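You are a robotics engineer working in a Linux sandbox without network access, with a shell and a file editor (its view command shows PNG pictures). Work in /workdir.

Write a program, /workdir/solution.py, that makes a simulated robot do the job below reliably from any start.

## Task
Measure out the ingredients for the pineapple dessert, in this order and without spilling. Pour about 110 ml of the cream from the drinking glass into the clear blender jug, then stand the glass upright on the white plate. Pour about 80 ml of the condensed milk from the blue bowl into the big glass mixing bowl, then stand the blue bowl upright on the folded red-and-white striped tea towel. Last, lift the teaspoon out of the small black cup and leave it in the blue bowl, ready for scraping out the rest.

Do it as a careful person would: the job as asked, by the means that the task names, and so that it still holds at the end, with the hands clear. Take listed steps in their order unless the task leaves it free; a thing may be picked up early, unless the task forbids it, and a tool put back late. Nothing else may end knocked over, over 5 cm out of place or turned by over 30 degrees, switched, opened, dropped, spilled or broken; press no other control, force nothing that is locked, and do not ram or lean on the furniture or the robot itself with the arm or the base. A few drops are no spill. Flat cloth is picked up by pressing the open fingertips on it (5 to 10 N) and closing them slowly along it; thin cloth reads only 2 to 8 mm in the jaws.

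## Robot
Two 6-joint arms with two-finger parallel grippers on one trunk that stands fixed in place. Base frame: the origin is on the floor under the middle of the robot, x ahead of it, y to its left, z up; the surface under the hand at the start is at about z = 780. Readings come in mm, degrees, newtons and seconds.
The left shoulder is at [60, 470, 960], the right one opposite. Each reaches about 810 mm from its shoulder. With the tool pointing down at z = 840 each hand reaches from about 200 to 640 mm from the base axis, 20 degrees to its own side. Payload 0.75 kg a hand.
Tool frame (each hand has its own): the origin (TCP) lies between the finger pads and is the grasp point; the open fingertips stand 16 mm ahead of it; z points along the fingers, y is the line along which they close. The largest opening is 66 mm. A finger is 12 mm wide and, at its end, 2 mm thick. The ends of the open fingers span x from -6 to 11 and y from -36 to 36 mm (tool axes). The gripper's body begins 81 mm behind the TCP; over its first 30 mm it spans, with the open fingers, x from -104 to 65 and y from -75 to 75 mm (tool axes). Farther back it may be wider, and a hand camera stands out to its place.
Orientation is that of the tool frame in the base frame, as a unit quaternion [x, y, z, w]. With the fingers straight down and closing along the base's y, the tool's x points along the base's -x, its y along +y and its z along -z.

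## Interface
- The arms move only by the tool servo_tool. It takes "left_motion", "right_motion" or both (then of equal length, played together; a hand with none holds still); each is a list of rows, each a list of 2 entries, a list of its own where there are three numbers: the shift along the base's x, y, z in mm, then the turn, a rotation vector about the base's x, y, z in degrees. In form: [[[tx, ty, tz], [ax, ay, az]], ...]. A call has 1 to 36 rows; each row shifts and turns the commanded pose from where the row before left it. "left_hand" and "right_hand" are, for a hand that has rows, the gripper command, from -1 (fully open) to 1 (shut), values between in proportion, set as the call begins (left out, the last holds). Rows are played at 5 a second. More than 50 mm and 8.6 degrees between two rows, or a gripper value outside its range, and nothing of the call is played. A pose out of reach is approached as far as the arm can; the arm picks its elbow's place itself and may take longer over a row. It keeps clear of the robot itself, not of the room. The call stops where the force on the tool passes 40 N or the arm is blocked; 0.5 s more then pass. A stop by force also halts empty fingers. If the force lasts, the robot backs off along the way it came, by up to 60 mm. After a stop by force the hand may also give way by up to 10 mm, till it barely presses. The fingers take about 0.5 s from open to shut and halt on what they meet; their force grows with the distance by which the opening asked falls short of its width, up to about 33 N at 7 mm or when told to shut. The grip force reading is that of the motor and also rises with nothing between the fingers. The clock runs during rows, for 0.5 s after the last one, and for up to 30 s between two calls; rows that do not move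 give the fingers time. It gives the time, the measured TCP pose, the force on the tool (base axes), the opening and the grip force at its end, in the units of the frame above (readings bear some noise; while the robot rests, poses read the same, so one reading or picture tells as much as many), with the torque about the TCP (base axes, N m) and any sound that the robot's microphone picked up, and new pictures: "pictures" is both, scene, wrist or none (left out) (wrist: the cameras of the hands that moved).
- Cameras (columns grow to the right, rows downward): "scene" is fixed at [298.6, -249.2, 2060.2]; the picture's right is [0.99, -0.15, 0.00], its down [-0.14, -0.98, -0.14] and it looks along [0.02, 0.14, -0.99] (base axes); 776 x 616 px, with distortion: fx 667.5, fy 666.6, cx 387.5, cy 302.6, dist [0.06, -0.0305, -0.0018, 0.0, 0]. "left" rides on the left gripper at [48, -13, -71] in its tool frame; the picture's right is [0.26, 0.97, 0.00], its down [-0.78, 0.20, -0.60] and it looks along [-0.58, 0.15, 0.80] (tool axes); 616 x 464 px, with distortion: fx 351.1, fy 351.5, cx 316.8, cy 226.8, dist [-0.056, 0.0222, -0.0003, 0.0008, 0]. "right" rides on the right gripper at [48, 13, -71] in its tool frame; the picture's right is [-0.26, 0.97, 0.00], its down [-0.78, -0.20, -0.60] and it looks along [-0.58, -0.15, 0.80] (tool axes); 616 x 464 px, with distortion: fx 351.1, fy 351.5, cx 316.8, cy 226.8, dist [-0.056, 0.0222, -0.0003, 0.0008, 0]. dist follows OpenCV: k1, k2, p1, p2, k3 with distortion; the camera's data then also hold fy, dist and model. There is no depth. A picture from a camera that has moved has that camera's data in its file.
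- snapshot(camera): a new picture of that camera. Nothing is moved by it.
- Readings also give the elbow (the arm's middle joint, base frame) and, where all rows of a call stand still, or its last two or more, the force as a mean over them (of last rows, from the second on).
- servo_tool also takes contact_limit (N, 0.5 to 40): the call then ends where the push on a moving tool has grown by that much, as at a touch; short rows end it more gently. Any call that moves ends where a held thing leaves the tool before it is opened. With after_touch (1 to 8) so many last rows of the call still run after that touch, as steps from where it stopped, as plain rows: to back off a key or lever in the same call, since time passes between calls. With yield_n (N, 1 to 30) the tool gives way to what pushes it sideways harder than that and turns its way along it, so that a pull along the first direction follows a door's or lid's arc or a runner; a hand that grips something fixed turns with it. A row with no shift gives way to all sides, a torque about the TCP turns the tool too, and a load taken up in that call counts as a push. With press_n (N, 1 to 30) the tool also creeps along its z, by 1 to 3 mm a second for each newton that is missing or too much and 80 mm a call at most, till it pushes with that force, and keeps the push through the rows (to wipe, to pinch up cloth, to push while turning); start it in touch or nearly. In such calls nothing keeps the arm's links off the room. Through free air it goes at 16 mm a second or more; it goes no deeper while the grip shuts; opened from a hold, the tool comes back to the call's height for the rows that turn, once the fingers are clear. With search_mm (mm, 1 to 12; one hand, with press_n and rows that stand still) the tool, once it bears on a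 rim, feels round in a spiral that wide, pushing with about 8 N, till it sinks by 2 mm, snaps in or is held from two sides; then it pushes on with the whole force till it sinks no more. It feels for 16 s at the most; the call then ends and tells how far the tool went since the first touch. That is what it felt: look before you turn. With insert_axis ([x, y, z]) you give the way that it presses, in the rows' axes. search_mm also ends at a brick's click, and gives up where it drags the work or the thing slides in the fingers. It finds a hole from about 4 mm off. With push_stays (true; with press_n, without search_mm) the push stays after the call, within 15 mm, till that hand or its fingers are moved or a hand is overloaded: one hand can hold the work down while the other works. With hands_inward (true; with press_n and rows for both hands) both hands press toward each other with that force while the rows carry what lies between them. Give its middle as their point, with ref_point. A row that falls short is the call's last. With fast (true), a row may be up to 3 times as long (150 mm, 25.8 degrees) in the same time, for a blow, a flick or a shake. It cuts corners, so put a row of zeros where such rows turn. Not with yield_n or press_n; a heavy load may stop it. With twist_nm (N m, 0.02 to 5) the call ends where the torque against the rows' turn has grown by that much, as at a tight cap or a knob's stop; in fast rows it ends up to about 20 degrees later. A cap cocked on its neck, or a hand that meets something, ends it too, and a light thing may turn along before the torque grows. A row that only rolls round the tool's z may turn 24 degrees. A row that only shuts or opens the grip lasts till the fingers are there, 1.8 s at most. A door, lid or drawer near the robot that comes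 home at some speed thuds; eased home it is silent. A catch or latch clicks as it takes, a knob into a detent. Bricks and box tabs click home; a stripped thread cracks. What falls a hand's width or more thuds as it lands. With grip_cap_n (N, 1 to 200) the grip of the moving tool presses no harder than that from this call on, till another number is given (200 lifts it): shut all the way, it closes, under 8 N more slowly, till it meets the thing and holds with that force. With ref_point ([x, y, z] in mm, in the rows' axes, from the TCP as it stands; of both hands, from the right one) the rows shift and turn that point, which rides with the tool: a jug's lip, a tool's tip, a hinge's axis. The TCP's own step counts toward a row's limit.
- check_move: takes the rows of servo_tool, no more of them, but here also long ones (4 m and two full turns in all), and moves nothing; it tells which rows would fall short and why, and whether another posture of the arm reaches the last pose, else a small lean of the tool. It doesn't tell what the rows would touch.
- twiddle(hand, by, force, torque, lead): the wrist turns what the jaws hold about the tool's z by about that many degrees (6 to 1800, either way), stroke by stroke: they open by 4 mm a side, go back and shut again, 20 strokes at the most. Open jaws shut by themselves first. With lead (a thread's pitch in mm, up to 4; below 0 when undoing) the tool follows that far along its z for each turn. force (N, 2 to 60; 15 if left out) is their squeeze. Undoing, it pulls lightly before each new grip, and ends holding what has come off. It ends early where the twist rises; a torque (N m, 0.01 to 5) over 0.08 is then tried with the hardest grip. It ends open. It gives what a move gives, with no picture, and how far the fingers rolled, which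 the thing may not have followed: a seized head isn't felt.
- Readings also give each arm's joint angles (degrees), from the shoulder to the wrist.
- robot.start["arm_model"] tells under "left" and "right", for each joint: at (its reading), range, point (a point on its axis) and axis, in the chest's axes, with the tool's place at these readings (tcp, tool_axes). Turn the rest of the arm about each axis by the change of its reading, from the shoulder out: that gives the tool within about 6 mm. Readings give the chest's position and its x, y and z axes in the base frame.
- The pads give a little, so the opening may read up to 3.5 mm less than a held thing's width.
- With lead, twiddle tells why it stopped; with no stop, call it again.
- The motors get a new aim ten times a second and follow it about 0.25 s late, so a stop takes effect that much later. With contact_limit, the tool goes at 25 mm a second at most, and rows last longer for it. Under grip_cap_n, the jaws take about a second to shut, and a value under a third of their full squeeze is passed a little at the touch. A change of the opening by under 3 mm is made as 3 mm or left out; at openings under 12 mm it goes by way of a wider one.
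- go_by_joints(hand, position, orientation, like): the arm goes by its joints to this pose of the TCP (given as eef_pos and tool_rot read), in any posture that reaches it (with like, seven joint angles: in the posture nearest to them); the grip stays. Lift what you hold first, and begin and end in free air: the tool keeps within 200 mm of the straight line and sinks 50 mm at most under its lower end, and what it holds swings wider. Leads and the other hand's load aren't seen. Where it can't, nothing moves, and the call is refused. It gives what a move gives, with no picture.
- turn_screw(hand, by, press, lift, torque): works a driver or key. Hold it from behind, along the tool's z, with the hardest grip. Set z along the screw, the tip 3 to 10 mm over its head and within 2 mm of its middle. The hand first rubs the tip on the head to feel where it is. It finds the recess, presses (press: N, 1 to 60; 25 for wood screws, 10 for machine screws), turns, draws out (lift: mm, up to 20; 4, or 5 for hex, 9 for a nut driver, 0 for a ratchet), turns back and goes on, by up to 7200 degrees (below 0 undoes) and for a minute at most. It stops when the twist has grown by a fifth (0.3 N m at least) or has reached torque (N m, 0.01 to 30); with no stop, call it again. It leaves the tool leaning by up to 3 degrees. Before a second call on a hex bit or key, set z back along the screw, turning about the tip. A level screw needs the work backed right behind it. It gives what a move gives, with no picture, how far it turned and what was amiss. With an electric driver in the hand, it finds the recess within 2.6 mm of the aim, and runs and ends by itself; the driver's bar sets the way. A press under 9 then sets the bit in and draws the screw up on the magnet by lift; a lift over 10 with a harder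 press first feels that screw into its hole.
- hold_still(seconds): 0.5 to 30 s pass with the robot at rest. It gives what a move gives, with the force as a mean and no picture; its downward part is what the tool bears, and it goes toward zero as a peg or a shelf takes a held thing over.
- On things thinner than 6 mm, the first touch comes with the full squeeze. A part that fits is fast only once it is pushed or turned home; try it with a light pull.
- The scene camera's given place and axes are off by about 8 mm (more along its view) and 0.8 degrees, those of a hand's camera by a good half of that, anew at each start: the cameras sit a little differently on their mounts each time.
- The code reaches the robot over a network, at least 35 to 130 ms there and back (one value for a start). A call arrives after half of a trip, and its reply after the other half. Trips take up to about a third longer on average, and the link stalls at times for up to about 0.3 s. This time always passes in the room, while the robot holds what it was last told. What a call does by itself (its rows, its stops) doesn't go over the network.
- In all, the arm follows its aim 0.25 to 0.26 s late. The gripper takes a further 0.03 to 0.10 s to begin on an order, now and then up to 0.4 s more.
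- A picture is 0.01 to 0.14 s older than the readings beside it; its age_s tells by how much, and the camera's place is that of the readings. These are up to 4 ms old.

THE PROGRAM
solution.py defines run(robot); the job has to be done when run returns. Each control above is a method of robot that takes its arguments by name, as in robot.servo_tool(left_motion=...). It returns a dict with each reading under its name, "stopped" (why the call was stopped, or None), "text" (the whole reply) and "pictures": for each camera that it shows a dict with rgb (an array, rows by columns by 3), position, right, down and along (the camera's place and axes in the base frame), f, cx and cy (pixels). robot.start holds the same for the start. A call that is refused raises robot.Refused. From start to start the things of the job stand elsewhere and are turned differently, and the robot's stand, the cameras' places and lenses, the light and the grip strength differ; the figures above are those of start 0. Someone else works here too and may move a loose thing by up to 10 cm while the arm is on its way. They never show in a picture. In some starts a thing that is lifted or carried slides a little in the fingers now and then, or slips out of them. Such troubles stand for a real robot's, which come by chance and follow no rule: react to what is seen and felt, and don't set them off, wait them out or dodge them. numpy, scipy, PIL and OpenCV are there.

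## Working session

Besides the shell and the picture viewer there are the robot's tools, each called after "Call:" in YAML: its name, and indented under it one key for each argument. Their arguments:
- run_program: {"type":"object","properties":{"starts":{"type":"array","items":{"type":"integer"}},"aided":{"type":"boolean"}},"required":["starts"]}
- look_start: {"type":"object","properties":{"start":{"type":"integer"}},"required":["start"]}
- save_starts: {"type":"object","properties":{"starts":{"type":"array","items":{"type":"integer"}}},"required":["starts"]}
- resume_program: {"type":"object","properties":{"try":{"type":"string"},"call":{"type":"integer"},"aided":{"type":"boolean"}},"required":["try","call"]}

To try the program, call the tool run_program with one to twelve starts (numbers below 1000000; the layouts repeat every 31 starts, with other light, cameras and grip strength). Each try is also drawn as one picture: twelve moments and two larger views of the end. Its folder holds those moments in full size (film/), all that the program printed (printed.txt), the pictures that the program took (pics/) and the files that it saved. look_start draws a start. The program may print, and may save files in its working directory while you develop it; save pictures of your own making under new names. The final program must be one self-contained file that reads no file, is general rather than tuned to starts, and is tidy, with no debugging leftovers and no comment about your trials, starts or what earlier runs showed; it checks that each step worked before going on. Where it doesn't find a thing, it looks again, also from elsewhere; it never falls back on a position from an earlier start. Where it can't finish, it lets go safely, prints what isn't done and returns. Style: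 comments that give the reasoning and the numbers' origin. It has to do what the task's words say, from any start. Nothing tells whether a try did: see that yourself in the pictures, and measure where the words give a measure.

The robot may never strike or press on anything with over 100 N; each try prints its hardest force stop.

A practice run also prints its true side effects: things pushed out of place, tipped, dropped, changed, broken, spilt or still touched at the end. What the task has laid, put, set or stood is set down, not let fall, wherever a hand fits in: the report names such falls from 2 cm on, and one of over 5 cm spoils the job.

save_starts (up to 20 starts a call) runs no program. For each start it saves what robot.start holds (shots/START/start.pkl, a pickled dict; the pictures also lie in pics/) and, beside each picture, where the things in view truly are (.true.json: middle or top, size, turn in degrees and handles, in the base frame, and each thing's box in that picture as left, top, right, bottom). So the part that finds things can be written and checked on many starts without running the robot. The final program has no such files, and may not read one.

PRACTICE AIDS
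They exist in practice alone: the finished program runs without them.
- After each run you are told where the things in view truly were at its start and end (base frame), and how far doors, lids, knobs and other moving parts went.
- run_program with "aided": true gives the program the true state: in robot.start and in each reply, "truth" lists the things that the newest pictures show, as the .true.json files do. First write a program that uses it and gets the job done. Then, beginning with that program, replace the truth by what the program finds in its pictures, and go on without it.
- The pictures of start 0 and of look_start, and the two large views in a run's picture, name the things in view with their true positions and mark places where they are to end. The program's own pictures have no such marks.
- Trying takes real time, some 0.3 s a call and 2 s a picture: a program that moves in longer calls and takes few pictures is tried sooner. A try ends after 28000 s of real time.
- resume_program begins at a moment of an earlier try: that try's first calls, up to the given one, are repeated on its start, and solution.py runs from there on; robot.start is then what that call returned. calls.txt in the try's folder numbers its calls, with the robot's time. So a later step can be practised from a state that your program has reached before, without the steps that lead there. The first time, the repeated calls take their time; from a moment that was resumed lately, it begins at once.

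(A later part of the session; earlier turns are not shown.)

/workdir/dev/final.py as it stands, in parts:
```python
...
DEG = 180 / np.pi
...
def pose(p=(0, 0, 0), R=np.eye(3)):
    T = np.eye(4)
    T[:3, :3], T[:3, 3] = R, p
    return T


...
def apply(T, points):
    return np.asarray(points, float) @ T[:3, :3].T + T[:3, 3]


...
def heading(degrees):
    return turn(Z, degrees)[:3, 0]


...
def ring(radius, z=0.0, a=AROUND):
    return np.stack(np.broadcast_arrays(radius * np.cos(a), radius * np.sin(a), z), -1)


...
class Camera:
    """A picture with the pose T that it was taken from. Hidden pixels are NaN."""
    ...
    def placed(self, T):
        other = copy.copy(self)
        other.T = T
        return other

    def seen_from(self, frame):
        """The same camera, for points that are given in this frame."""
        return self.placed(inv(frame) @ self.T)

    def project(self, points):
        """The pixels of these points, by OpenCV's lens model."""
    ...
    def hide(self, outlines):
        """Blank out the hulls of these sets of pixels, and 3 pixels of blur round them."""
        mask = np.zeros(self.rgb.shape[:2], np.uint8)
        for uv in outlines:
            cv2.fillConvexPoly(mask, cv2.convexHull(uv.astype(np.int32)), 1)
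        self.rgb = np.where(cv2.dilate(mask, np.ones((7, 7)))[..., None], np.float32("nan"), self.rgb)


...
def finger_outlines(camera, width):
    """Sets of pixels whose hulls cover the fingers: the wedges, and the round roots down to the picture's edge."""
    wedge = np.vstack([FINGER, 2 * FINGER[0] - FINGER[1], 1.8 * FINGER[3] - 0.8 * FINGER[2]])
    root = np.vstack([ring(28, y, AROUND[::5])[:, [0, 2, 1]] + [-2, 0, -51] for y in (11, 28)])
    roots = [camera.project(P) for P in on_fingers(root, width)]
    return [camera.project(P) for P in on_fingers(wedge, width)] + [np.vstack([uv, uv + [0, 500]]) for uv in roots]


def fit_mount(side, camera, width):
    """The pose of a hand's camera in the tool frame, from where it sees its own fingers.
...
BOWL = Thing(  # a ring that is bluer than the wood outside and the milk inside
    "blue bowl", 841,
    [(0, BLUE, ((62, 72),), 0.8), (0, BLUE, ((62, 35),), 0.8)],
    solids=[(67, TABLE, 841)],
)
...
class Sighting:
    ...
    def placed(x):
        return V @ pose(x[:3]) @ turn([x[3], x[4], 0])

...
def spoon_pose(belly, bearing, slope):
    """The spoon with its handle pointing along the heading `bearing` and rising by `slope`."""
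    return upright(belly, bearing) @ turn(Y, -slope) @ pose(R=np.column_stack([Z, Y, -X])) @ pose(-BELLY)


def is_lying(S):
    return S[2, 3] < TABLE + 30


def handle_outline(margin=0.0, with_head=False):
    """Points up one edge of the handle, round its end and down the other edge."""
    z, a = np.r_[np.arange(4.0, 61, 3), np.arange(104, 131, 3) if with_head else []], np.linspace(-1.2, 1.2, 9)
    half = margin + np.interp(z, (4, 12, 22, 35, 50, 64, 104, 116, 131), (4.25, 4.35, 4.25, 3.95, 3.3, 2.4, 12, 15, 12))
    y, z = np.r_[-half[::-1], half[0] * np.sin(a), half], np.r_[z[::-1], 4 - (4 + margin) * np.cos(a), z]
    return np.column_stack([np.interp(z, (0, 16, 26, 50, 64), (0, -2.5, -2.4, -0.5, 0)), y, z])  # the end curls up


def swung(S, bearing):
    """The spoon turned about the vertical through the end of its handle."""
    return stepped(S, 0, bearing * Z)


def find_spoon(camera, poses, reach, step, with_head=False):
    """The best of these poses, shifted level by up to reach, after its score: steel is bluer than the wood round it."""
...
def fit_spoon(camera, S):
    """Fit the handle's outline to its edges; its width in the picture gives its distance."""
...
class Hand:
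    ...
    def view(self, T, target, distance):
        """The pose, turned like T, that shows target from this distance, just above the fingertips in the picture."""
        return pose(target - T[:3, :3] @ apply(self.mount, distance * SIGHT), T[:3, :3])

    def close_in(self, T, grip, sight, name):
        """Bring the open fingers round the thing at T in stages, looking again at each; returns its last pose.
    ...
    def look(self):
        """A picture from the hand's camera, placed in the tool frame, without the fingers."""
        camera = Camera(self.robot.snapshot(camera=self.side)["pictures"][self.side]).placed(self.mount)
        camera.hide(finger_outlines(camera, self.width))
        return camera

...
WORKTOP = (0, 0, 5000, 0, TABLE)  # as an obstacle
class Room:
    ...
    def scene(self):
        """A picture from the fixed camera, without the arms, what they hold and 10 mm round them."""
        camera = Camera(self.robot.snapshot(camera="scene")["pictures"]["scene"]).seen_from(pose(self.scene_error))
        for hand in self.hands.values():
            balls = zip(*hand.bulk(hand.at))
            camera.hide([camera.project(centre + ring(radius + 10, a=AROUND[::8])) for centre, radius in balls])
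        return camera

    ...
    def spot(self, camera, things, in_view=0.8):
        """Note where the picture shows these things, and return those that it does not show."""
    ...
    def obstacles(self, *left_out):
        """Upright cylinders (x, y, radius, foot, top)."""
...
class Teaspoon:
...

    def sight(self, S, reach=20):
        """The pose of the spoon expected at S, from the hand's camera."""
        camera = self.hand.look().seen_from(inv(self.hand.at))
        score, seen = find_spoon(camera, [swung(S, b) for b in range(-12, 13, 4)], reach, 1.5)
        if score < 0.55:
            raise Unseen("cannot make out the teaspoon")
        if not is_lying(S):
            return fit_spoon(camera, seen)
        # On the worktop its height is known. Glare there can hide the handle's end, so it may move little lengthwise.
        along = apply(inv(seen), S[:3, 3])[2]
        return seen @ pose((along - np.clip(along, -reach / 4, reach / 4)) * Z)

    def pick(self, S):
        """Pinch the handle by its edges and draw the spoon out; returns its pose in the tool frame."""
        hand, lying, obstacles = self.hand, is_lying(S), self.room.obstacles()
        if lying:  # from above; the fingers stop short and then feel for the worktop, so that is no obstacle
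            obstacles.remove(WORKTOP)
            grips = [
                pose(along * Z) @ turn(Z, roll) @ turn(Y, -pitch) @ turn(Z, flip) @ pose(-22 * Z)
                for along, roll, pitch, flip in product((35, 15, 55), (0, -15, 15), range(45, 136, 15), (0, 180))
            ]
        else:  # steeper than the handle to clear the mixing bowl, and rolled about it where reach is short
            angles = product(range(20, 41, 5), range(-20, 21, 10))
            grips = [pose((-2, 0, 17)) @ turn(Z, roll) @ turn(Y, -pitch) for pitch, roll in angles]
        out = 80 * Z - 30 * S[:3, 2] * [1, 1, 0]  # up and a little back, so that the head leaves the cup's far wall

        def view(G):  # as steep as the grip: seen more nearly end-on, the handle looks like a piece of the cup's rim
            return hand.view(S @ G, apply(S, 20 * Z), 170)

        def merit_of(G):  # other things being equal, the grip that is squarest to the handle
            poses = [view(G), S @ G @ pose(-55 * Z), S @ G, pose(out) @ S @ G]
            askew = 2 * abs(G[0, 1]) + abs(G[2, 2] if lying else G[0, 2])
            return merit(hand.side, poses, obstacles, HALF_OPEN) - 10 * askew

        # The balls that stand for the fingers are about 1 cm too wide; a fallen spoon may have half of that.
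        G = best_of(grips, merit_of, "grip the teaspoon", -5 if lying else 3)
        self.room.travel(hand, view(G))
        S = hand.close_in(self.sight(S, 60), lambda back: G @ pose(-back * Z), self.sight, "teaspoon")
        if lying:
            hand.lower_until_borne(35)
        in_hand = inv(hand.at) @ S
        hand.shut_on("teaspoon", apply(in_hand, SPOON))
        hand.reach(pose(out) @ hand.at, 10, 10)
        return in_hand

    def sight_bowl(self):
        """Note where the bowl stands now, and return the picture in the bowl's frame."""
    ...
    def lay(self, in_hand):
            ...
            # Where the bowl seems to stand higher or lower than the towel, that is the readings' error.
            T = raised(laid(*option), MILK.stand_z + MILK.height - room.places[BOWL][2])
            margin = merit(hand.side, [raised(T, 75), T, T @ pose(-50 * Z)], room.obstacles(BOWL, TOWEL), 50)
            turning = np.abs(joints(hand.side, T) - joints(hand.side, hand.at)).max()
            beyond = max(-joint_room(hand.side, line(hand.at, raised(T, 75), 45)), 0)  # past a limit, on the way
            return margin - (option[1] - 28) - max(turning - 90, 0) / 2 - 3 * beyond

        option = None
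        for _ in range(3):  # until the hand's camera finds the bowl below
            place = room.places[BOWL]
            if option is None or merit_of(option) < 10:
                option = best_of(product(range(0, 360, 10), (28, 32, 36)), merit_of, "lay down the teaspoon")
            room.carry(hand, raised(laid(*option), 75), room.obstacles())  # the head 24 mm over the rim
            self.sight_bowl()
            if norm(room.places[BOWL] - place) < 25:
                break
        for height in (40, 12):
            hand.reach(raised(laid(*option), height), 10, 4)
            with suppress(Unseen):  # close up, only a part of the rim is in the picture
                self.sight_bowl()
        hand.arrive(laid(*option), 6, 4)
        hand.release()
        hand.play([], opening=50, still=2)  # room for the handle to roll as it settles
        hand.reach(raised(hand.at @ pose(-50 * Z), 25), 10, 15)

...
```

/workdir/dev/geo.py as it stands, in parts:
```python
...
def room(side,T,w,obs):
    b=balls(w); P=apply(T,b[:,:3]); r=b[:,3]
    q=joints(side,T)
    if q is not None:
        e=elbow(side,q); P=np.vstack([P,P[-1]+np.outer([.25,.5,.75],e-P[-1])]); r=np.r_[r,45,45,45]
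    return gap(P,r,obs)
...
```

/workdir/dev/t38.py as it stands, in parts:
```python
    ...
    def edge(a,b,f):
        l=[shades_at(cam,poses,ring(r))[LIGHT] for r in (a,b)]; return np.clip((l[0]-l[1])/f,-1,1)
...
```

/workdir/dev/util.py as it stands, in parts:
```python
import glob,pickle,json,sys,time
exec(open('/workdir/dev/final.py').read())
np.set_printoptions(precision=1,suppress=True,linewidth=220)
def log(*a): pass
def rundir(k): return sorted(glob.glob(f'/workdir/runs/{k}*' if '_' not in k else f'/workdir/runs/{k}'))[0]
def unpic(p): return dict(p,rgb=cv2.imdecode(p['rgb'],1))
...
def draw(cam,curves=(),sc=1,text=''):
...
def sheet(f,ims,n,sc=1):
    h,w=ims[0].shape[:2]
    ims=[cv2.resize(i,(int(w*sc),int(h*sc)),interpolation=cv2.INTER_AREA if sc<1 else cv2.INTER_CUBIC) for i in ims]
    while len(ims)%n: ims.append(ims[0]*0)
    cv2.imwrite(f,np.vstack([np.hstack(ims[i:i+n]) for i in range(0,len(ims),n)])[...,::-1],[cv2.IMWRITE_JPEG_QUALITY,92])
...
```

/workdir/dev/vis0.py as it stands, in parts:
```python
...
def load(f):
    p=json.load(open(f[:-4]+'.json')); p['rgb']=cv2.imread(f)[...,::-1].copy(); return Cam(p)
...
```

View /workdir/dev/s.jpg

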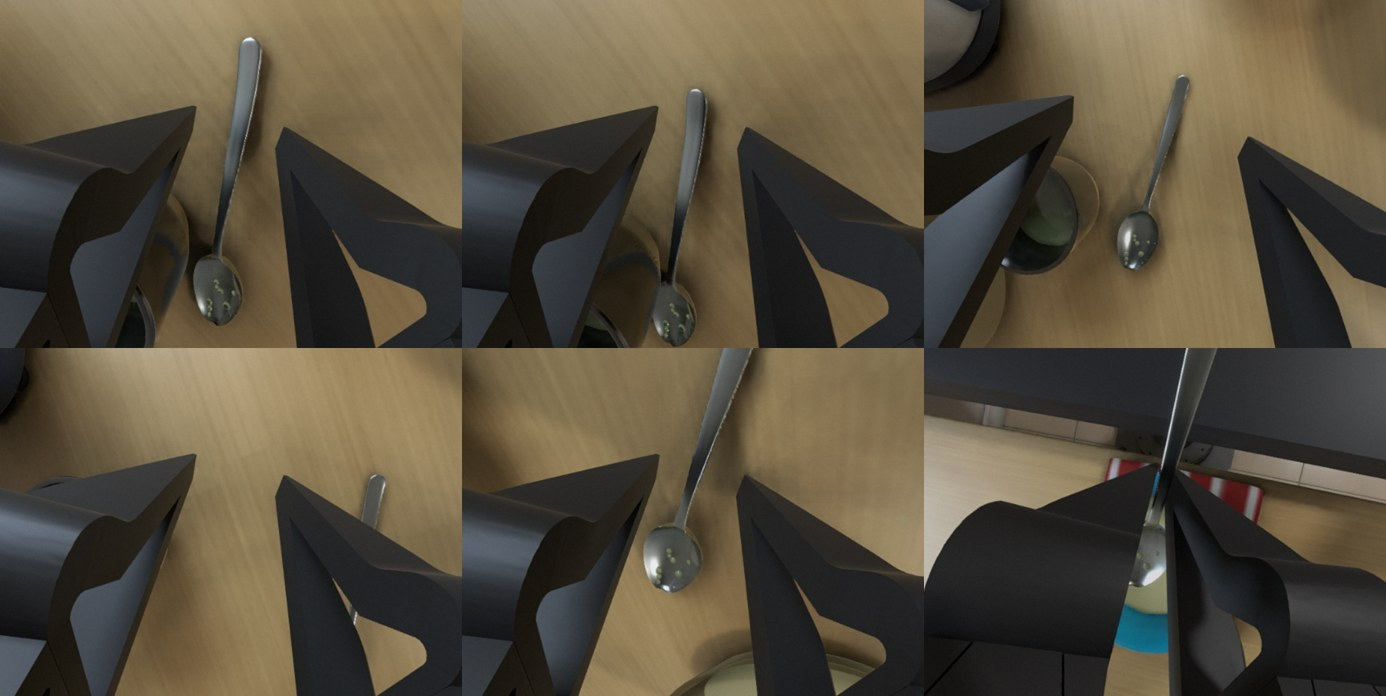

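```bash
cd /workdir/dev; cp final.py old/final_v6.py; python3 - <<'E'
s=open('final.py').read()
def rep(a,b):
    global s
    assert s.count(a)==1,(s.count(a),a)
    s=s.replace(a,b)
rep('''    z, a = np.r_[np.arange(4.0, 61, 3), np.arange(104, 131, 3) if with_head else []], np.linspace(-1.2, 1.2, 9)
''','''    z, a = np.arange(4.0, 131 if with_head else 61, 3), np.linspace(-1.2, 1.2, 9)
''')
rep('''    def sight(self, S, reach=20):
        """The pose of the spoon expected at S, from the hand's camera."""
        camera = self.hand.look().seen_from(inv(self.hand.at))
        score, seen = find_spoon(camera, [swung(S, b) for b in range(-12, 13, 4)], reach, 1.5)
''','''    def sight(self, S, reach=20, lengthwise=0):
        """The pose of the spoon expected at S, from the hand's camera."""
        camera = self.hand.look().seen_from(inv(self.hand.at))
        score, seen = find_spoon(camera, [swung(S, b) for b in range(-12, 13, 4)], reach, 1.5, is_lying(S))
''')
rep('''        # On the worktop its height is known. Glare there can hide the handle's end, so it may move little lengthwise.
        along = apply(inv(seen), S[:3, 3])[2]
        return seen @ pose((along - np.clip(along, -reach / 4, reach / 4)) * Z)
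''','''        # On the worktop its height is known. Its place lengthwise shows only from afar, with both ends in the picture.
        along = apply(inv(seen), S[:3, 3])[2]
        return seen @ pose((along - np.clip(along, -lengthwise, lengthwise)) * Z)
''')
rep('''        if lying:  # from above; the fingers stop short and then feel for the worktop, so that is no obstacle
            obstacles.remove(WORKTOP)
''','''        if lying:  # by the neck, which stands clear of the worktop and is where the spoon balances
            obstacles.remove(WORKTOP)  # the fingers stop short of it and then feel for it
''')
rep('''product((35, 15, 55), (0, -15, 15), range(45, 136, 15), (0, 180))''','''product((78, 66), (0, -15, 15), range(45, 136, 15), (0, 180))''')
rep('''            return hand.view(S @ G, apply(S, 20 * Z), 170)
''','''            return hand.view(S @ G, apply(S, (70 if lying else 20) * Z), 170)
''')
rep('''hand.close_in(self.sight(S, 60), lambda''','''hand.close_in(self.sight(S, 60, 20), lambda''')
rep('''        for _ in range(3):  # until the hand's camera finds the bowl below
''','''        for _ in range(3):  # until a camera finds the bowl below
''')
rep('''  # the head 24 mm over the rim
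            self.sight_bowl()
''','''  # the head 24 mm over the rim
            try:
                self.sight_bowl()
            except Unseen:  # the fingers may hide it from the hand's camera; a third of it is enough for the fixed one
                if room.spot(room.scene(), [BOWL], 0.3):
                    raise
''')
open('final.py','w').write(s)
E
cat t58.py; cat > t64.py <<'E'
# offline: lying sightings with the longer outline on the pictures of the fallen-spoon tests
from util import *
L0,_=pickle.load(open(rundir('032_start114')+'/log.pkl','rb')); st=L0[0]['reply']; M=fit_mount('left',Camera(unpic(st['pictures']['left'])),st['left_width'])
ims=[]
for k in ('036_start114','037_start114'):
    LOG,NOTES=pickle.load(open(rundir(k)+'/log.pkl','rb')); last=None
    for i,e in enumerate(LOG):
        r=e['reply']
        if 'time_s' in r: last=r
        sp=[n for n in NOTES if n[0]==i+1 and n[1]=='spoon']
        if sp and 'left' in r['pictures']:
            T=pose(last['left_eef_pos'],Rotation.from_quat(last['left_tool_rot']).as_matrix())
            c=Camera(unpic(r['pictures']['left'])).placed(T@M); c.hide(finger_outlines(c.placed(M),last['left_width']))
            sc,p,ax=sp[0][2]; b=np.arctan2(ax[1],ax[0])*DEG; S=spoon_pose(np.zeros(3),b,-4); S[:3,3]=p
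            s2,F=find_spoon(c,[swung(S,b) for b in range(-12,13,4)],30,1.5,True)
            print(k,i+1,'old %.2f new %.2f'%(sc,s2),'neck shift',apply(inv(S),apply(F,72*Z))-72*Z)
            if (k[:3],i+1) in (('036',25),('036',30),('036',45),('037',34),('037',119),('037',134)): ims.append(draw(c,[apply(F,handle_outline(0,True))],1,'#%d'%(i+1)))
        if len(sp)>1 and 'scene' in r['pictures']:
            c=Camera(unpic(r['pictures']['scene'])); sc,p,ax=sp[1][2]
            c.hide([c.project(np.array(q)+ring(100)) for q in ((290,100,798),(760,115,878))])
            lying=[spoon_pose(np.array([540,120,780.])-70*heading(b),b,-4) for b in range(0,360,5)]
            s2,F=find_spoon(c,lying,180,3,True); print(k,i+1,'SCENE old %.2f new %.2f'%(sc,s2),p,ax,F[:3,3],-F[:3,2]*DEG)
sheet('s.jpg',ims,3)
E
time python3 t64.py
```

```text
from util import *
from multiprocessing import Pool
def mkroom(n):
    d=json.load(open(f'../shots/{n}/pics/000_scene.true.json')); T={t['name']:t for t in d['things']}
    class R: start=pickle.load(open(f'../shots/{n}/start.pkl','rb'))
    room=Room(R)
    for t,nm in ((JUG,'blender jug'),(PLATE,'side plate'),(BOWL,'folded tea towel'),(MIXING_BOWL,'glass mixing bowl'),(TOWEL,'folded tea towel')):
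        room.places[t]=np.r_[T[nm]['centre'][:2],t.top]
    room.places[BOWL][2]=859
    room.handle=T['blender jug']['yaw']+180; room.places[JUG][:2]-=28*heading(room.handle)[:2]
    room.places[CUP]=np.r_[np.array(T['teaspoon']['centre'][:2])+(6,-26),836]; room.places[PAN]=room.places[CUP]+(157,29,42)
    return room
def feas(room,S,alongs,pitches,rolls,width,flips=(0,180)):
    sp=Teaspoon(room,Portion(room,MILK)); hand=sp.hand; ob=sp.obstacles(); ob.remove(WORKTOP); best=(-1e9,)
    for z,p,r,f in product(alongs,pitches,rolls,flips):
        G=pose(z*Z)@turn(Z,r)@turn(Y,-p)@turn(Z,f)@pose(-22*Z)
        poses=[hand.view(S@G,apply(S,20*Z),170),S@G@pose(-55*Z),S@G@pose(10*Z),raised(S@G,80)]
        best=max(best,(merit('left',poses,ob,width),z,p,r,f,clearance('left',poses,ob,width),joint_room('left',poses)))
    return best
OPT=dict(a=((15,30,45),range(45,136,15),(-15,0,15),33),b=((15,30,45),range(45,136,15),(-20,-10,0,10,20),24))
def one(j):
    rng=np.random.default_rng(j); room=mkroom(j%31); cup=room.places[CUP]
    while True:
        s=rng.uniform(0,1)**2; mid=(cup+45*heading(105))*(1-s)+s*room.places[BOWL]+rng.normal(size=3)*40; b=rng.uniform(0,360)
        S=spoon_pose(np.r_[mid[:2],TABLE]-65*heading(b),b,-4); P=apply(S,np.outer(np.linspace(0,135,10),Z))
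        if all(norm(P[:,:2]-room.places[t][:2],axis=1).min()>r for t,r in ((CUP,38),(PAN,100),(MIXING_BOWL,80),(JUG,62),(TOWEL,85))): break
    return [feas(room,S,*o)[0] for o in OPT.values()]
if __name__=='__main__':
    room=mkroom(114%31); S=spoon_pose(np.array([566,145,780])+65*heading(81),81+180,-4)
    for k,o in OPT.items(): print(k,np.array(feas(room,S,*o)))
    with Pool() as P: R=np.array(P.map(one,range(124)))
    print(list(OPT),(R>3).mean(0)*100,(R>-3).mean(0)*100,(R>-8).mean(0)*100)
036_start114 22 SCENE old 0.91 new 0.94 [557.6  83.5 782.6] [ -9.9 -56.3  -4. ] [561.6  64.5 782.6] [ -9.9 -56.3  -4. ]
036_start114 25 old 0.88 new 0.50 neck shift [  2.2  -0.1 -31.5]
036_start114 27 old 0.78 new 0.57 neck shift [  2.   -2.4 -29.3]
036_start114 30 old 0.61 new 0.56 neck shift [  1.8  -1.8 -25.8]
036_start114 35 old 0.80 new 0.52 neck shift [ 0.4 -1.9 -6.4]
036_start114 40 old 0.65 new 0.51 neck shift [  0.9  -2.3 -12.6]
036_start114 45 old 0.62 new 0.52 neck shift [ 0.7 -0.  -9.7]
036_start114 78 SCENE old 0.99 new 0.99 [507.4  46.3 782.6] [-32.8 -46.8  -4. ] [511.4  27.3 782.6] [-32.8 -46.8  -4. ]
036_start114 81 old 1.00 new 1.00 neck shift [ 0.2  1.9 -2.3]
036_start114 83 old 1.00 new 1.00 neck shift [ 0.2  1.9 -2.3]
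036_start114 86 old 1.00 new 1.00 neck shift [ 0.2 -1.9 -3.5]
036_start114 88 old 1.00 new 1.00 neck shift [0. 0. 0.]
036_start114 93 old 1.00 new 1.00 neck shift [ 0.2 -3.  -2.4]
036_start114 98 old 1.00 new 1.00 neck shift [0. 0. 0.]
036_start114 125 SCENE old 0.97 new 0.87 [514.3  43.6 782.6] [-24.2 -51.8  -4. ] [520.6  22.4 782.6] [-19.5 -53.7  -4. ]
036_start114 128 old 1.00 new 1.00 neck shift [ 0.2  1.8 -3.2]
036_start114 132 old 1.00 new 1.00 neck shift [ 0.2 -0.2 -2.6]
036_start114 135 old 1.00 new 1.00 neck shift [ 0.1  1.1 -1.9]
036_start114 137 old 1.00 new 1.00 neck shift [ 0.2 -0.2 -2.6]
036_start114 160 SCENE old 0.89 new 0.95 [527.3  49.7 782.6] [ -5.  -56.9  -4. ] [528.3  18.7 782.6] [ -5.  -56.9  -4. ]
036_start114 163 old 1.00 new 1.00 neck shift [ 0.3 -1.1 -3.9]
036_start114 166 old 0.03 new 0.47 neck shift [-1.9 44.4 27.4]
037_start114 22 SCENE old 0.86 new 0.86 [506.7  63.7 782.6] [-40.4 -40.4  -4. ] [508.7  43.7 782.6] [-40.4 -40.4  -4. ]
037_start114 25 old 1.00 new 0.96 neck shift [-0.4 -0.5  5.8]
037_start114 28 old 1.00 new 1.00 neck shift [-0.1 -2.   1.3]
037_start114 31 old 1.00 new 1.00 neck shift [-0.2 -2.3  3.4]
037_start114 34 old 1.00 new 0.96 neck shift [-0.5 -2.9  7.6]
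037_start114 57 SCENE old 0.80 new 0.74 [521.7  63.7 782.6] [-40.4 -40.4  -4. ] [517.7  40.7 782.6] [-40.4 -40.4  -4. ]
037_start114 60 old 1.00 new 0.83 neck shift [ 0.2  0.7 -2.6]
037_start114 62 old 1.00 new 0.91 neck shift [-0.  -0.8  0.4]
037_start114 67 old 1.00 new 0.98 neck shift [-0.1 -2.   1.3]
037_start114 70 old 1.00 new 0.99 neck shift [-0.2 -1.1  2.5]
037_start114 94 SCENE old 0.93 new 0.91 [507.3  20.6 782.6] [-24.2 -51.8  -4. ] [512.3   3.6 782.6] [-24.2 -51.8  -4. ]
037_start114 97 old 1.00 new 1.00 neck shift [ 0.2  0.8 -3.6]
037_start114 100 old 0.02 new 0.01 neck shift [-2.  -3.5 29.3]
037_start114 112 SCENE old 1.00 new 0.99 [454.2 104.3 782.6] [-28.6 -49.5  -4. ] [456.2  87.3 782.6] [-28.6 -49.5  -4. ]
037_start114 115 old 1.00 new 1.00 neck shift [ 0.1  2.9 -1.6]
037_start114 119 old 0.92 new 0.89 neck shift [ 0.5 -0.4 -7.5]
037_start114 122 old 0.92 new 0.89 neck shift [  1.2   1.4 -17.8]
037_start114 127 old 0.92 new 0.92 neck shift [  1.2  -1.2 -17. ]
037_start114 129 old 0.92 new 0.83 neck shift [  1.7  -0.3 -24. ]
037_start114 134 old 0.92 new 0.79 neck shift [  2.1  -0.6 -29.3]
real	0m54.473s
user	0m50.216s
sys	0m6.850s
```

View /workdir/dev/s.jpg

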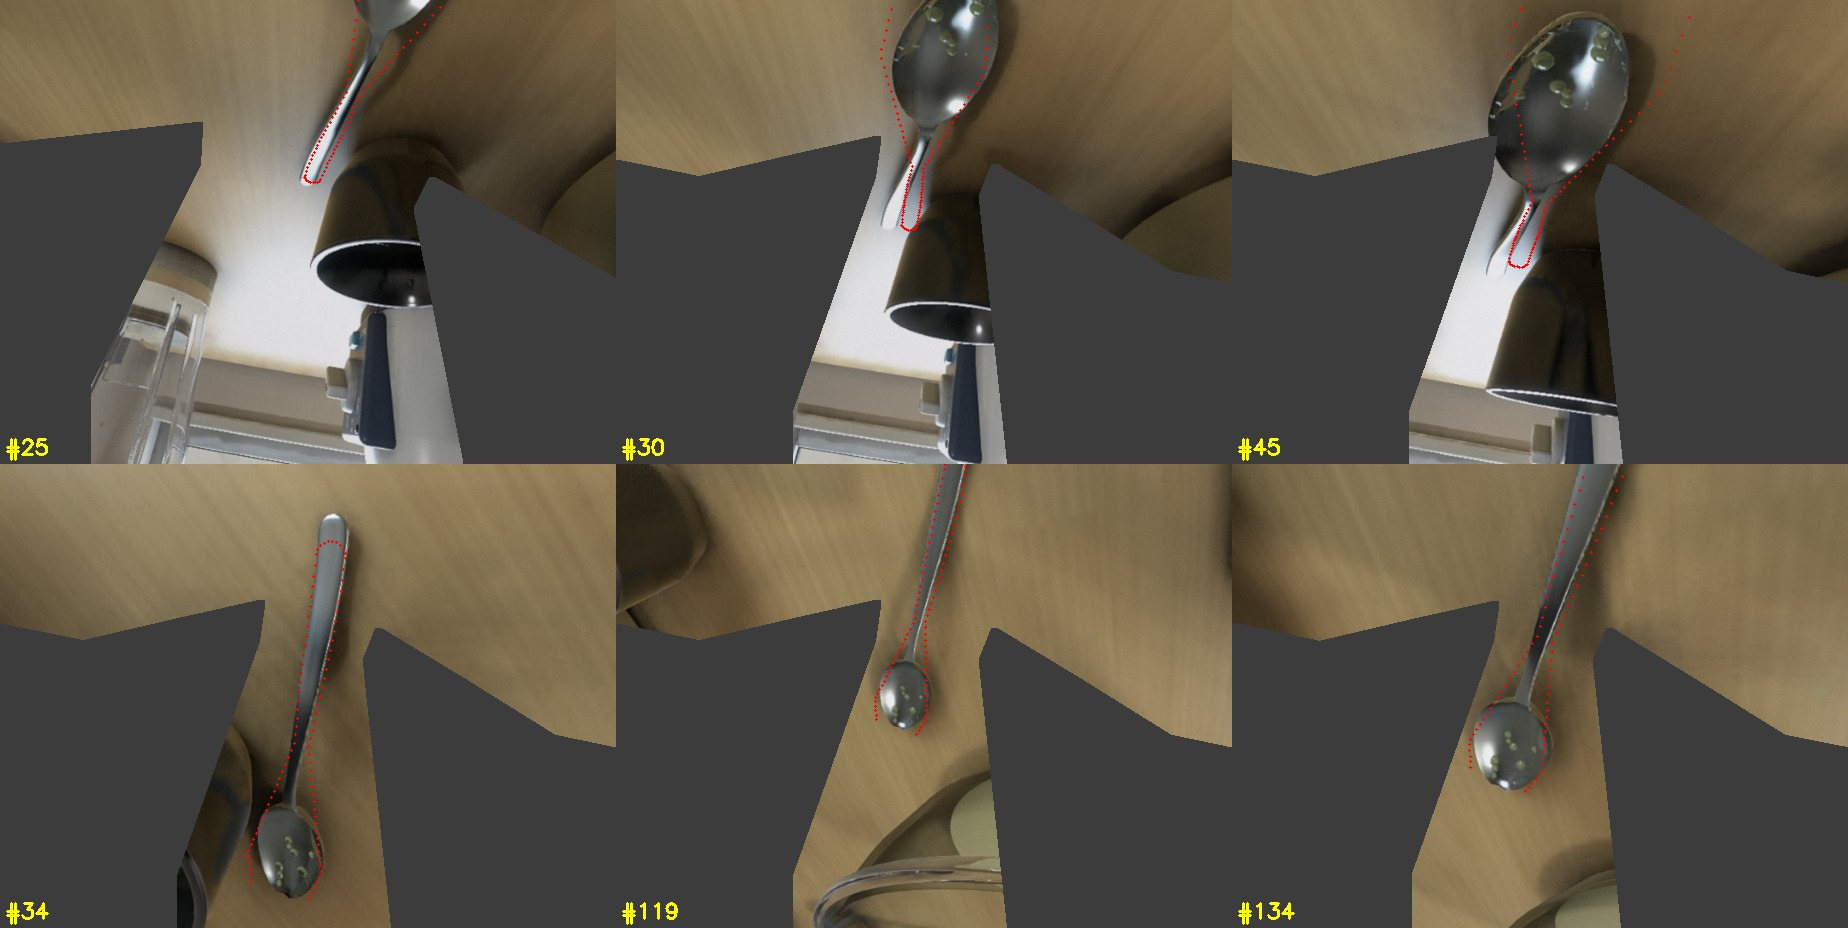

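```bash
cd /workdir/dev; python3 - <<'E'
s=open('final.py').read()
def rep(a,b):
    global s
    assert s.count(a)==1,(s.count(a),a)
    s=s.replace(a,b)
rep('''    def sight(self, S, reach=20, lengthwise=0):''','''    def sight(self, S, reach=20):''')
rep('''        if not is_lying(S):
            return fit_spoon(camera, seen)
        # On the worktop its height is known. Its place lengthwise shows only from afar, with both ends in the picture.
        along = apply(inv(seen), S[:3, 3])[2]
        return seen @ pose((along - np.clip(along, -lengthwise, lengthwise)) * Z)
''','''        return seen if is_lying(S) else fit_spoon(camera, seen)  # on the worktop its height is known
''')
rep('''self.sight(S, 60, 20)''','''self.sight(S, 60)''')
rep('''    """Points up one edge of the handle, round its end and down the other edge."""''','''    """Points up one edge of the handle, round its end and down the other edge; with_head, also along the head."""''')
open('final.py','w').write(s)
t=open('t58.py').read()
t=t.replace("ob=sp.obstacles()","room.shun_spoon=False; ob=room.obstacles()").replace("apply(S,20*Z),170),S@G@pose(-55*Z),S@G@pose(10*Z)","apply(S,(70 if z>60 else 20)*Z),170),S@G@pose(-55*Z),S@G")
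t=t.replace("OPT=dict(a=((15,30,45),range(45,136,15),(-15,0,15),33),b=((15,30,45),range(45,136,15),(-20,-10,0,10,20),24))","OPT=dict(old=((15,35,55),range(45,136,15),(-15,0,15),33),neck=((78,66),range(45,136,15),(-15,0,15),33),neck180=((78,66),range(45,136,15),(-15,0,15),33,(180,)))")
t=t.replace("(R>-3).mean(0)*100,(R>-8).mean(0)*100","(R>-5).mean(0)*100,(R>-10).mean(0)*100").replace("range(124)","range(93)")
open('t58.py','w').write(t)
E
time python3 t58.py
```

```text
old [ -5.   55.  120.    0.    0.   -5.5   9.8]
neck [  5.5  78.   90.  -15.  180.    3.2  19.2]
neck180 [  5.5  78.   90.  -15.  180.    3.2  19.2]
['old', 'neck', 'neck180'] [68.8 68.8 64.5] [83.9 90.3 84.9] [96.8 94.6 93.5]
real	0m36.574s
user	1m4.410s
sys	0m5.479s
```

```bash
cd /workdir/dev; python3 mk_spoon.py 032_start114 dropped "[575,190]" 0 "[288,91,0]"
```

```text
(no output)
```

Call:
resume_program:
  try: "032_start114"
  call: 267

```text
start 114: the program ran to its end; ended at 1125 s after 155 calls; force stops 0; side effects: none; picture: runs/038_start114/film.png
truly, at the start (base frame, mm): drinking glass middle [587.0, -301.0, 826.0], turned 136.0 degrees; blender jug middle [430.0, -60.0, 891.0], turned -90.0 degrees; side plate middle [311.0, -364.0, 790.0], turned 99.0 degrees; blue bowl middle [460.0, 110.0, 811.0], turned -90.0 degrees; glass mixing bowl middle [460.0, 310.0, 830.0], turned -90.0 degrees; folded tea towel middle [290.0, 100.0, 788.0], turned -90.0 degrees; teaspoon middle [592.0, 124.0, 834.0], turned -75.0 degrees; filler cap middle [320.0, 700.0, 801.0], turned -90.0 degrees; blender lid middle [320.0, 700.0, 792.0], turned -90.0 degrees
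truly, at the end (base frame, mm): drinking glass middle [314.0, -371.0, 832.0], turned 167.0 degrees; blender jug middle [430.0, -60.0, 891.0], turned -90.0 degrees; side plate middle [311.0, -364.0, 790.0], turned 99.0 degrees; blue bowl middle [288.0, 91.0, 827.0], turned -110.0 degrees; glass mixing bowl middle [460.0, 310.0, 830.0], turned -90.0 degrees; folded tea towel middle [290.0, 100.0, 788.0], turned -90.0 degrees; teaspoon middle [500.0, 110.0, 787.0], turned 163.0 degrees; small black cup middle [600.0, 87.0, 808.0], turned -92.0 degrees; pineapple piece middle [699.0, 163.0, 814.0], turned 79.0 degrees; pineapple piece middle [710.0, 143.0, 815.0], turned 48.0 degrees; pineapple piece middle [702.0, 173.0, 806.0], turned 51.0 degrees; pineapple piece middle [708.0, 151.0, 806.0], turned 66.0 degrees; pineapple piece middle [705.0, 151.0, 797.0], turned 75.0 degrees; pineapple piece middle [709.0, 188.0, 814.0], turned 32.0 degrees; pineapple piece middle [717.0, 168.0, 814.0], turned 66.0 degrees; blender speed dial middle [607.0, -91.0, 857.0], turned to 0.0 degrees (shut 0.0, open 135.0)
truly, parts that move: blender speed dial turns from 0 (shut) to 135 (open) degrees: 0 at the start, 0 to 0 on the way, 0 at the end
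up [ 31.   19.8 -44. ] share 1.00 0.00 516.35
#102 spot black cup [604.2  93.4 836. ] 0.88 survey
#103 spot saucepan [758.  132.5 878. ] 0.55 find
#103 spot mixing bowl [459.2 317.2 881. ] 0.29 find
#103 spot mixing bowl [458.7 316.3 881. ] 1.00 find
#103 spot blender jug [ 432.8  -74.  1001. ] 0.77 find
#104 spoon 0.82 [515.2  94.5 881. ] [-43.5   6.1  36.8]
#104 best grip the teaspoon 22.02 
#107 spoon 0.62 [525.7 114.  881. ] [-41.2  15.   36.8]
#110 spoon 1.00 [517.4 123.  871.1] [-36.6  24.2  36.8]
#113 spoon 1.00 [522.9 121.4 865.3] [-35.9  25.3  36.8]
#117 spoon 0.99 [524.6 122.2 866.8] [-37.2  23.3  36.8]
#122 spoon 1.00 [523.8 124.7 867.3] [-36.9  23.8  36.8]
#124 left hand out of reach, approached as far as the arm can: row 1 (row 1: joint 6 at its end (1 is at the shoulder); short by 12.0 mm and 2.0 degrees)
#125 left hand out of reach, approached as far as the arm can: row 1 (row 1: joint 6 at its end (1 is at the shoulder); short by 6.0 mm and 1.0 degrees)
#126 left hand out of reach, approached as far as the arm can: row 2 (row 2: joint 6 at its end (1 is at the shoulder); short by 12.0 mm and 3.0 degrees)
#127 spoon 1.00 [523.4 118.4 859.4] [-36.6  24.2  36.8]
Trying again: the teaspoon is no longer where it was.
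#131 best grip the blue bowl 24.05 -60
#134 standing p [-36.1   9.4 140.4] ax [ 31.3  19.5 -43.9] lev 0.00 up [ 31.3  19.5 -43.9] share 1.00 0.00 516.35
#137 spot black cup [604.2  93.4 836. ] 0.90 survey
#138 spot saucepan [758.4 131.7 878. ] 0.55 find
#138 spot mixing bowl [459.7 317.3 881. ] 0.31 find
#138 spot mixing bowl [458.8 316.5 881. ] 1.00 find
#138 spot blender jug [ 433.8  -74.  1001. ] 0.77 find
#139 spoon 0.83 [513.2  94.5 881. ] [-43.5   6.1  36.8]
#139 best grip the teaspoon 21.66 
#142 spoon 0.48 [487.7 132.  881. ] [-41.2  15.   36.8]
Trying again: cannot make out the teaspoon.
#145 best grip the blue bowl 23.93 -60
#148 standing p [-35.5  10.1 141.4] ax [ 31.2  19.6 -43.9] lev 0.00 up [ 31.2  19.6 -43.9] share 1.00 0.00 516.35
#151 spot black cup [604.   93.6 836. ] 0.88 survey
#152 spot saucepan [758.  132.5 878. ] 0.55 find
#152 spot mixing bowl [459.8 318.5 881. ] 0.32 find
#152 spot mixing bowl [458.9 316.7 881. ] 1.00 find
#152 spot blender jug [ 432.8  -74.  1001. ] 0.78 find
#153 spoon 0.84 [513.1  94.7 881. ] [-43.5   6.1  36.8]
#153 best grip the teaspoon 21.86 
#156 spoon 0.45 [538.6 118.7 881. ] [-41.2  15.   36.8]
Trying again: cannot make out the teaspoon.
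Stopped too many attempts with the teaspoon
```

```bash
cd /workdir; cp dev/final.py solution.py; grep -E "Trying|STOPPED|spoon|Stopped|out of reach" runs/038_start114/printed.txt | cut -c1-170 | head -60; ls runs/038_start114/pics | grep png | tr '\n' ' '
```

```text
Trying again: test.
#22 spoon 0.16 [533.6  78.9 881. ] [-42.2 -12.1  36.8]
#22 spoon 0.89 [557.6  77.5 782.6] [ -9.9 -56.3  -4. ]
#22 best grip the teaspoon -1.49 
#25 spoon 0.94 [551.6  71.5 782.6] [-13.8 -55.5  -4. ]
#28 spoon 0.87 [551.6  70.  782.6] [-13.8 -55.5  -4. ]
#33 spoon 0.83 [551.6  73.  782.6] [-13.8 -55.5  -4. ]
#38 spoon 0.77 [551.6  74.5 782.6] [-13.8 -55.5  -4. ]
Trying again: the load slipped out of the left hand.
#62 spoon 0.82 [513.2  94.3 881. ] [-43.5   6.1  36.8]
#62 best grip the teaspoon 22.11 
#65 spoon 0.42 [487.7 133.3 881. ] [-41.2  15.   36.8]
Trying again: cannot make out the teaspoon.
#76 spoon 0.88 [513.1  94.7 881. ] [-43.5   6.1  36.8]
#76 best grip the teaspoon 21.86 
#79 spoon 0.50 [489.1 132.2 881. ] [-41.2  15.   36.8]
Trying again: cannot make out the teaspoon.
#90 spoon 0.82 [513.2  94.5 881. ] [-43.5   6.1  36.8]
#90 best grip the teaspoon 22.39 
#93 spoon 0.46 [489.2 132.  881. ] [-41.2  15.   36.8]
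Trying again: cannot make out the teaspoon.
#104 spoon 0.82 [515.2  94.5 881. ] [-43.5   6.1  36.8]
#104 best grip the teaspoon 22.02 
#107 spoon 0.62 [525.7 114.  881. ] [-41.2  15.   36.8]
#110 spoon 1.00 [517.4 123.  871.1] [-36.6  24.2  36.8]
#113 spoon 1.00 [522.9 121.4 865.3] [-35.9  25.3  36.8]
#117 spoon 0.99 [524.6 122.2 866.8] [-37.2  23.3  36.8]
#122 spoon 1.00 [523.8 124.7 867.3] [-36.9  23.8  36.8]
#124 left hand out of reach, approached as far as the arm can: row 1 (row 1: joint 6 at its end (1 is at the shoulder); short by 12.0 mm and 2.0 degrees)
#125 left hand out of reach, approached as far as the arm can: row 1 (row 1: joint 6 at its end (1 is at the shoulder); short by 6.0 mm and 1.0 degrees)
#126 left hand out of reach, approached as far as the arm can: row 2 (row 2: joint 6 at its end (1 is at the shoulder); short by 12.0 mm and 3.0 degrees)
#127 spoon 1.00 [523.4 118.4 859.4] [-36.6  24.2  36.8]
Trying again: the teaspoon is no longer where it was.
#139 spoon 0.83 [513.2  94.5 881. ] [-43.5   6.1  36.8]
#139 best grip the teaspoon 21.66 
#142 spoon 0.48 [487.7 132.  881. ] [-41.2  15.   36.8]
Trying again: cannot make out the teaspoon.
#153 spoon 0.84 [513.1  94.7 881. ] [-43.5   6.1  36.8]
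#153 best grip the teaspoon 21.86 
#156 spoon 0.45 [538.6 118.7 881. ] [-41.2  15.   36.8]
Trying again: cannot make out the teaspoon.
Stopped too many attempts with the teaspoon
313_scene.png 314_scene.png 316_left.png 319_left.png 321_left.png 327_left.png 331_scene.png 332_scene.png 333_scene.png 336_left.png 339_left.png 344_left.png 349_left.png 369_left.png 373_scene.png 374_scene.png 375_scene.png 378_left.png 384_left.png 388_scene.png 389_scene.png 390_scene.png 393_left.png 399_left.png 403_scene.png 404_scene.png 405_scene.png 408_left.png 414_left.png 418_scene.png 419_scene.png 420_scene.png 423_left.png 426_left.png 429_left.png 433_left.png 438_left.png 443_left.png 451_left.png 454_scene.png 455_scene.png 456_scene.png 459_left.png 465_left.png 468_scene.png 469_scene.png 470_scene.png 473_left.png 
```

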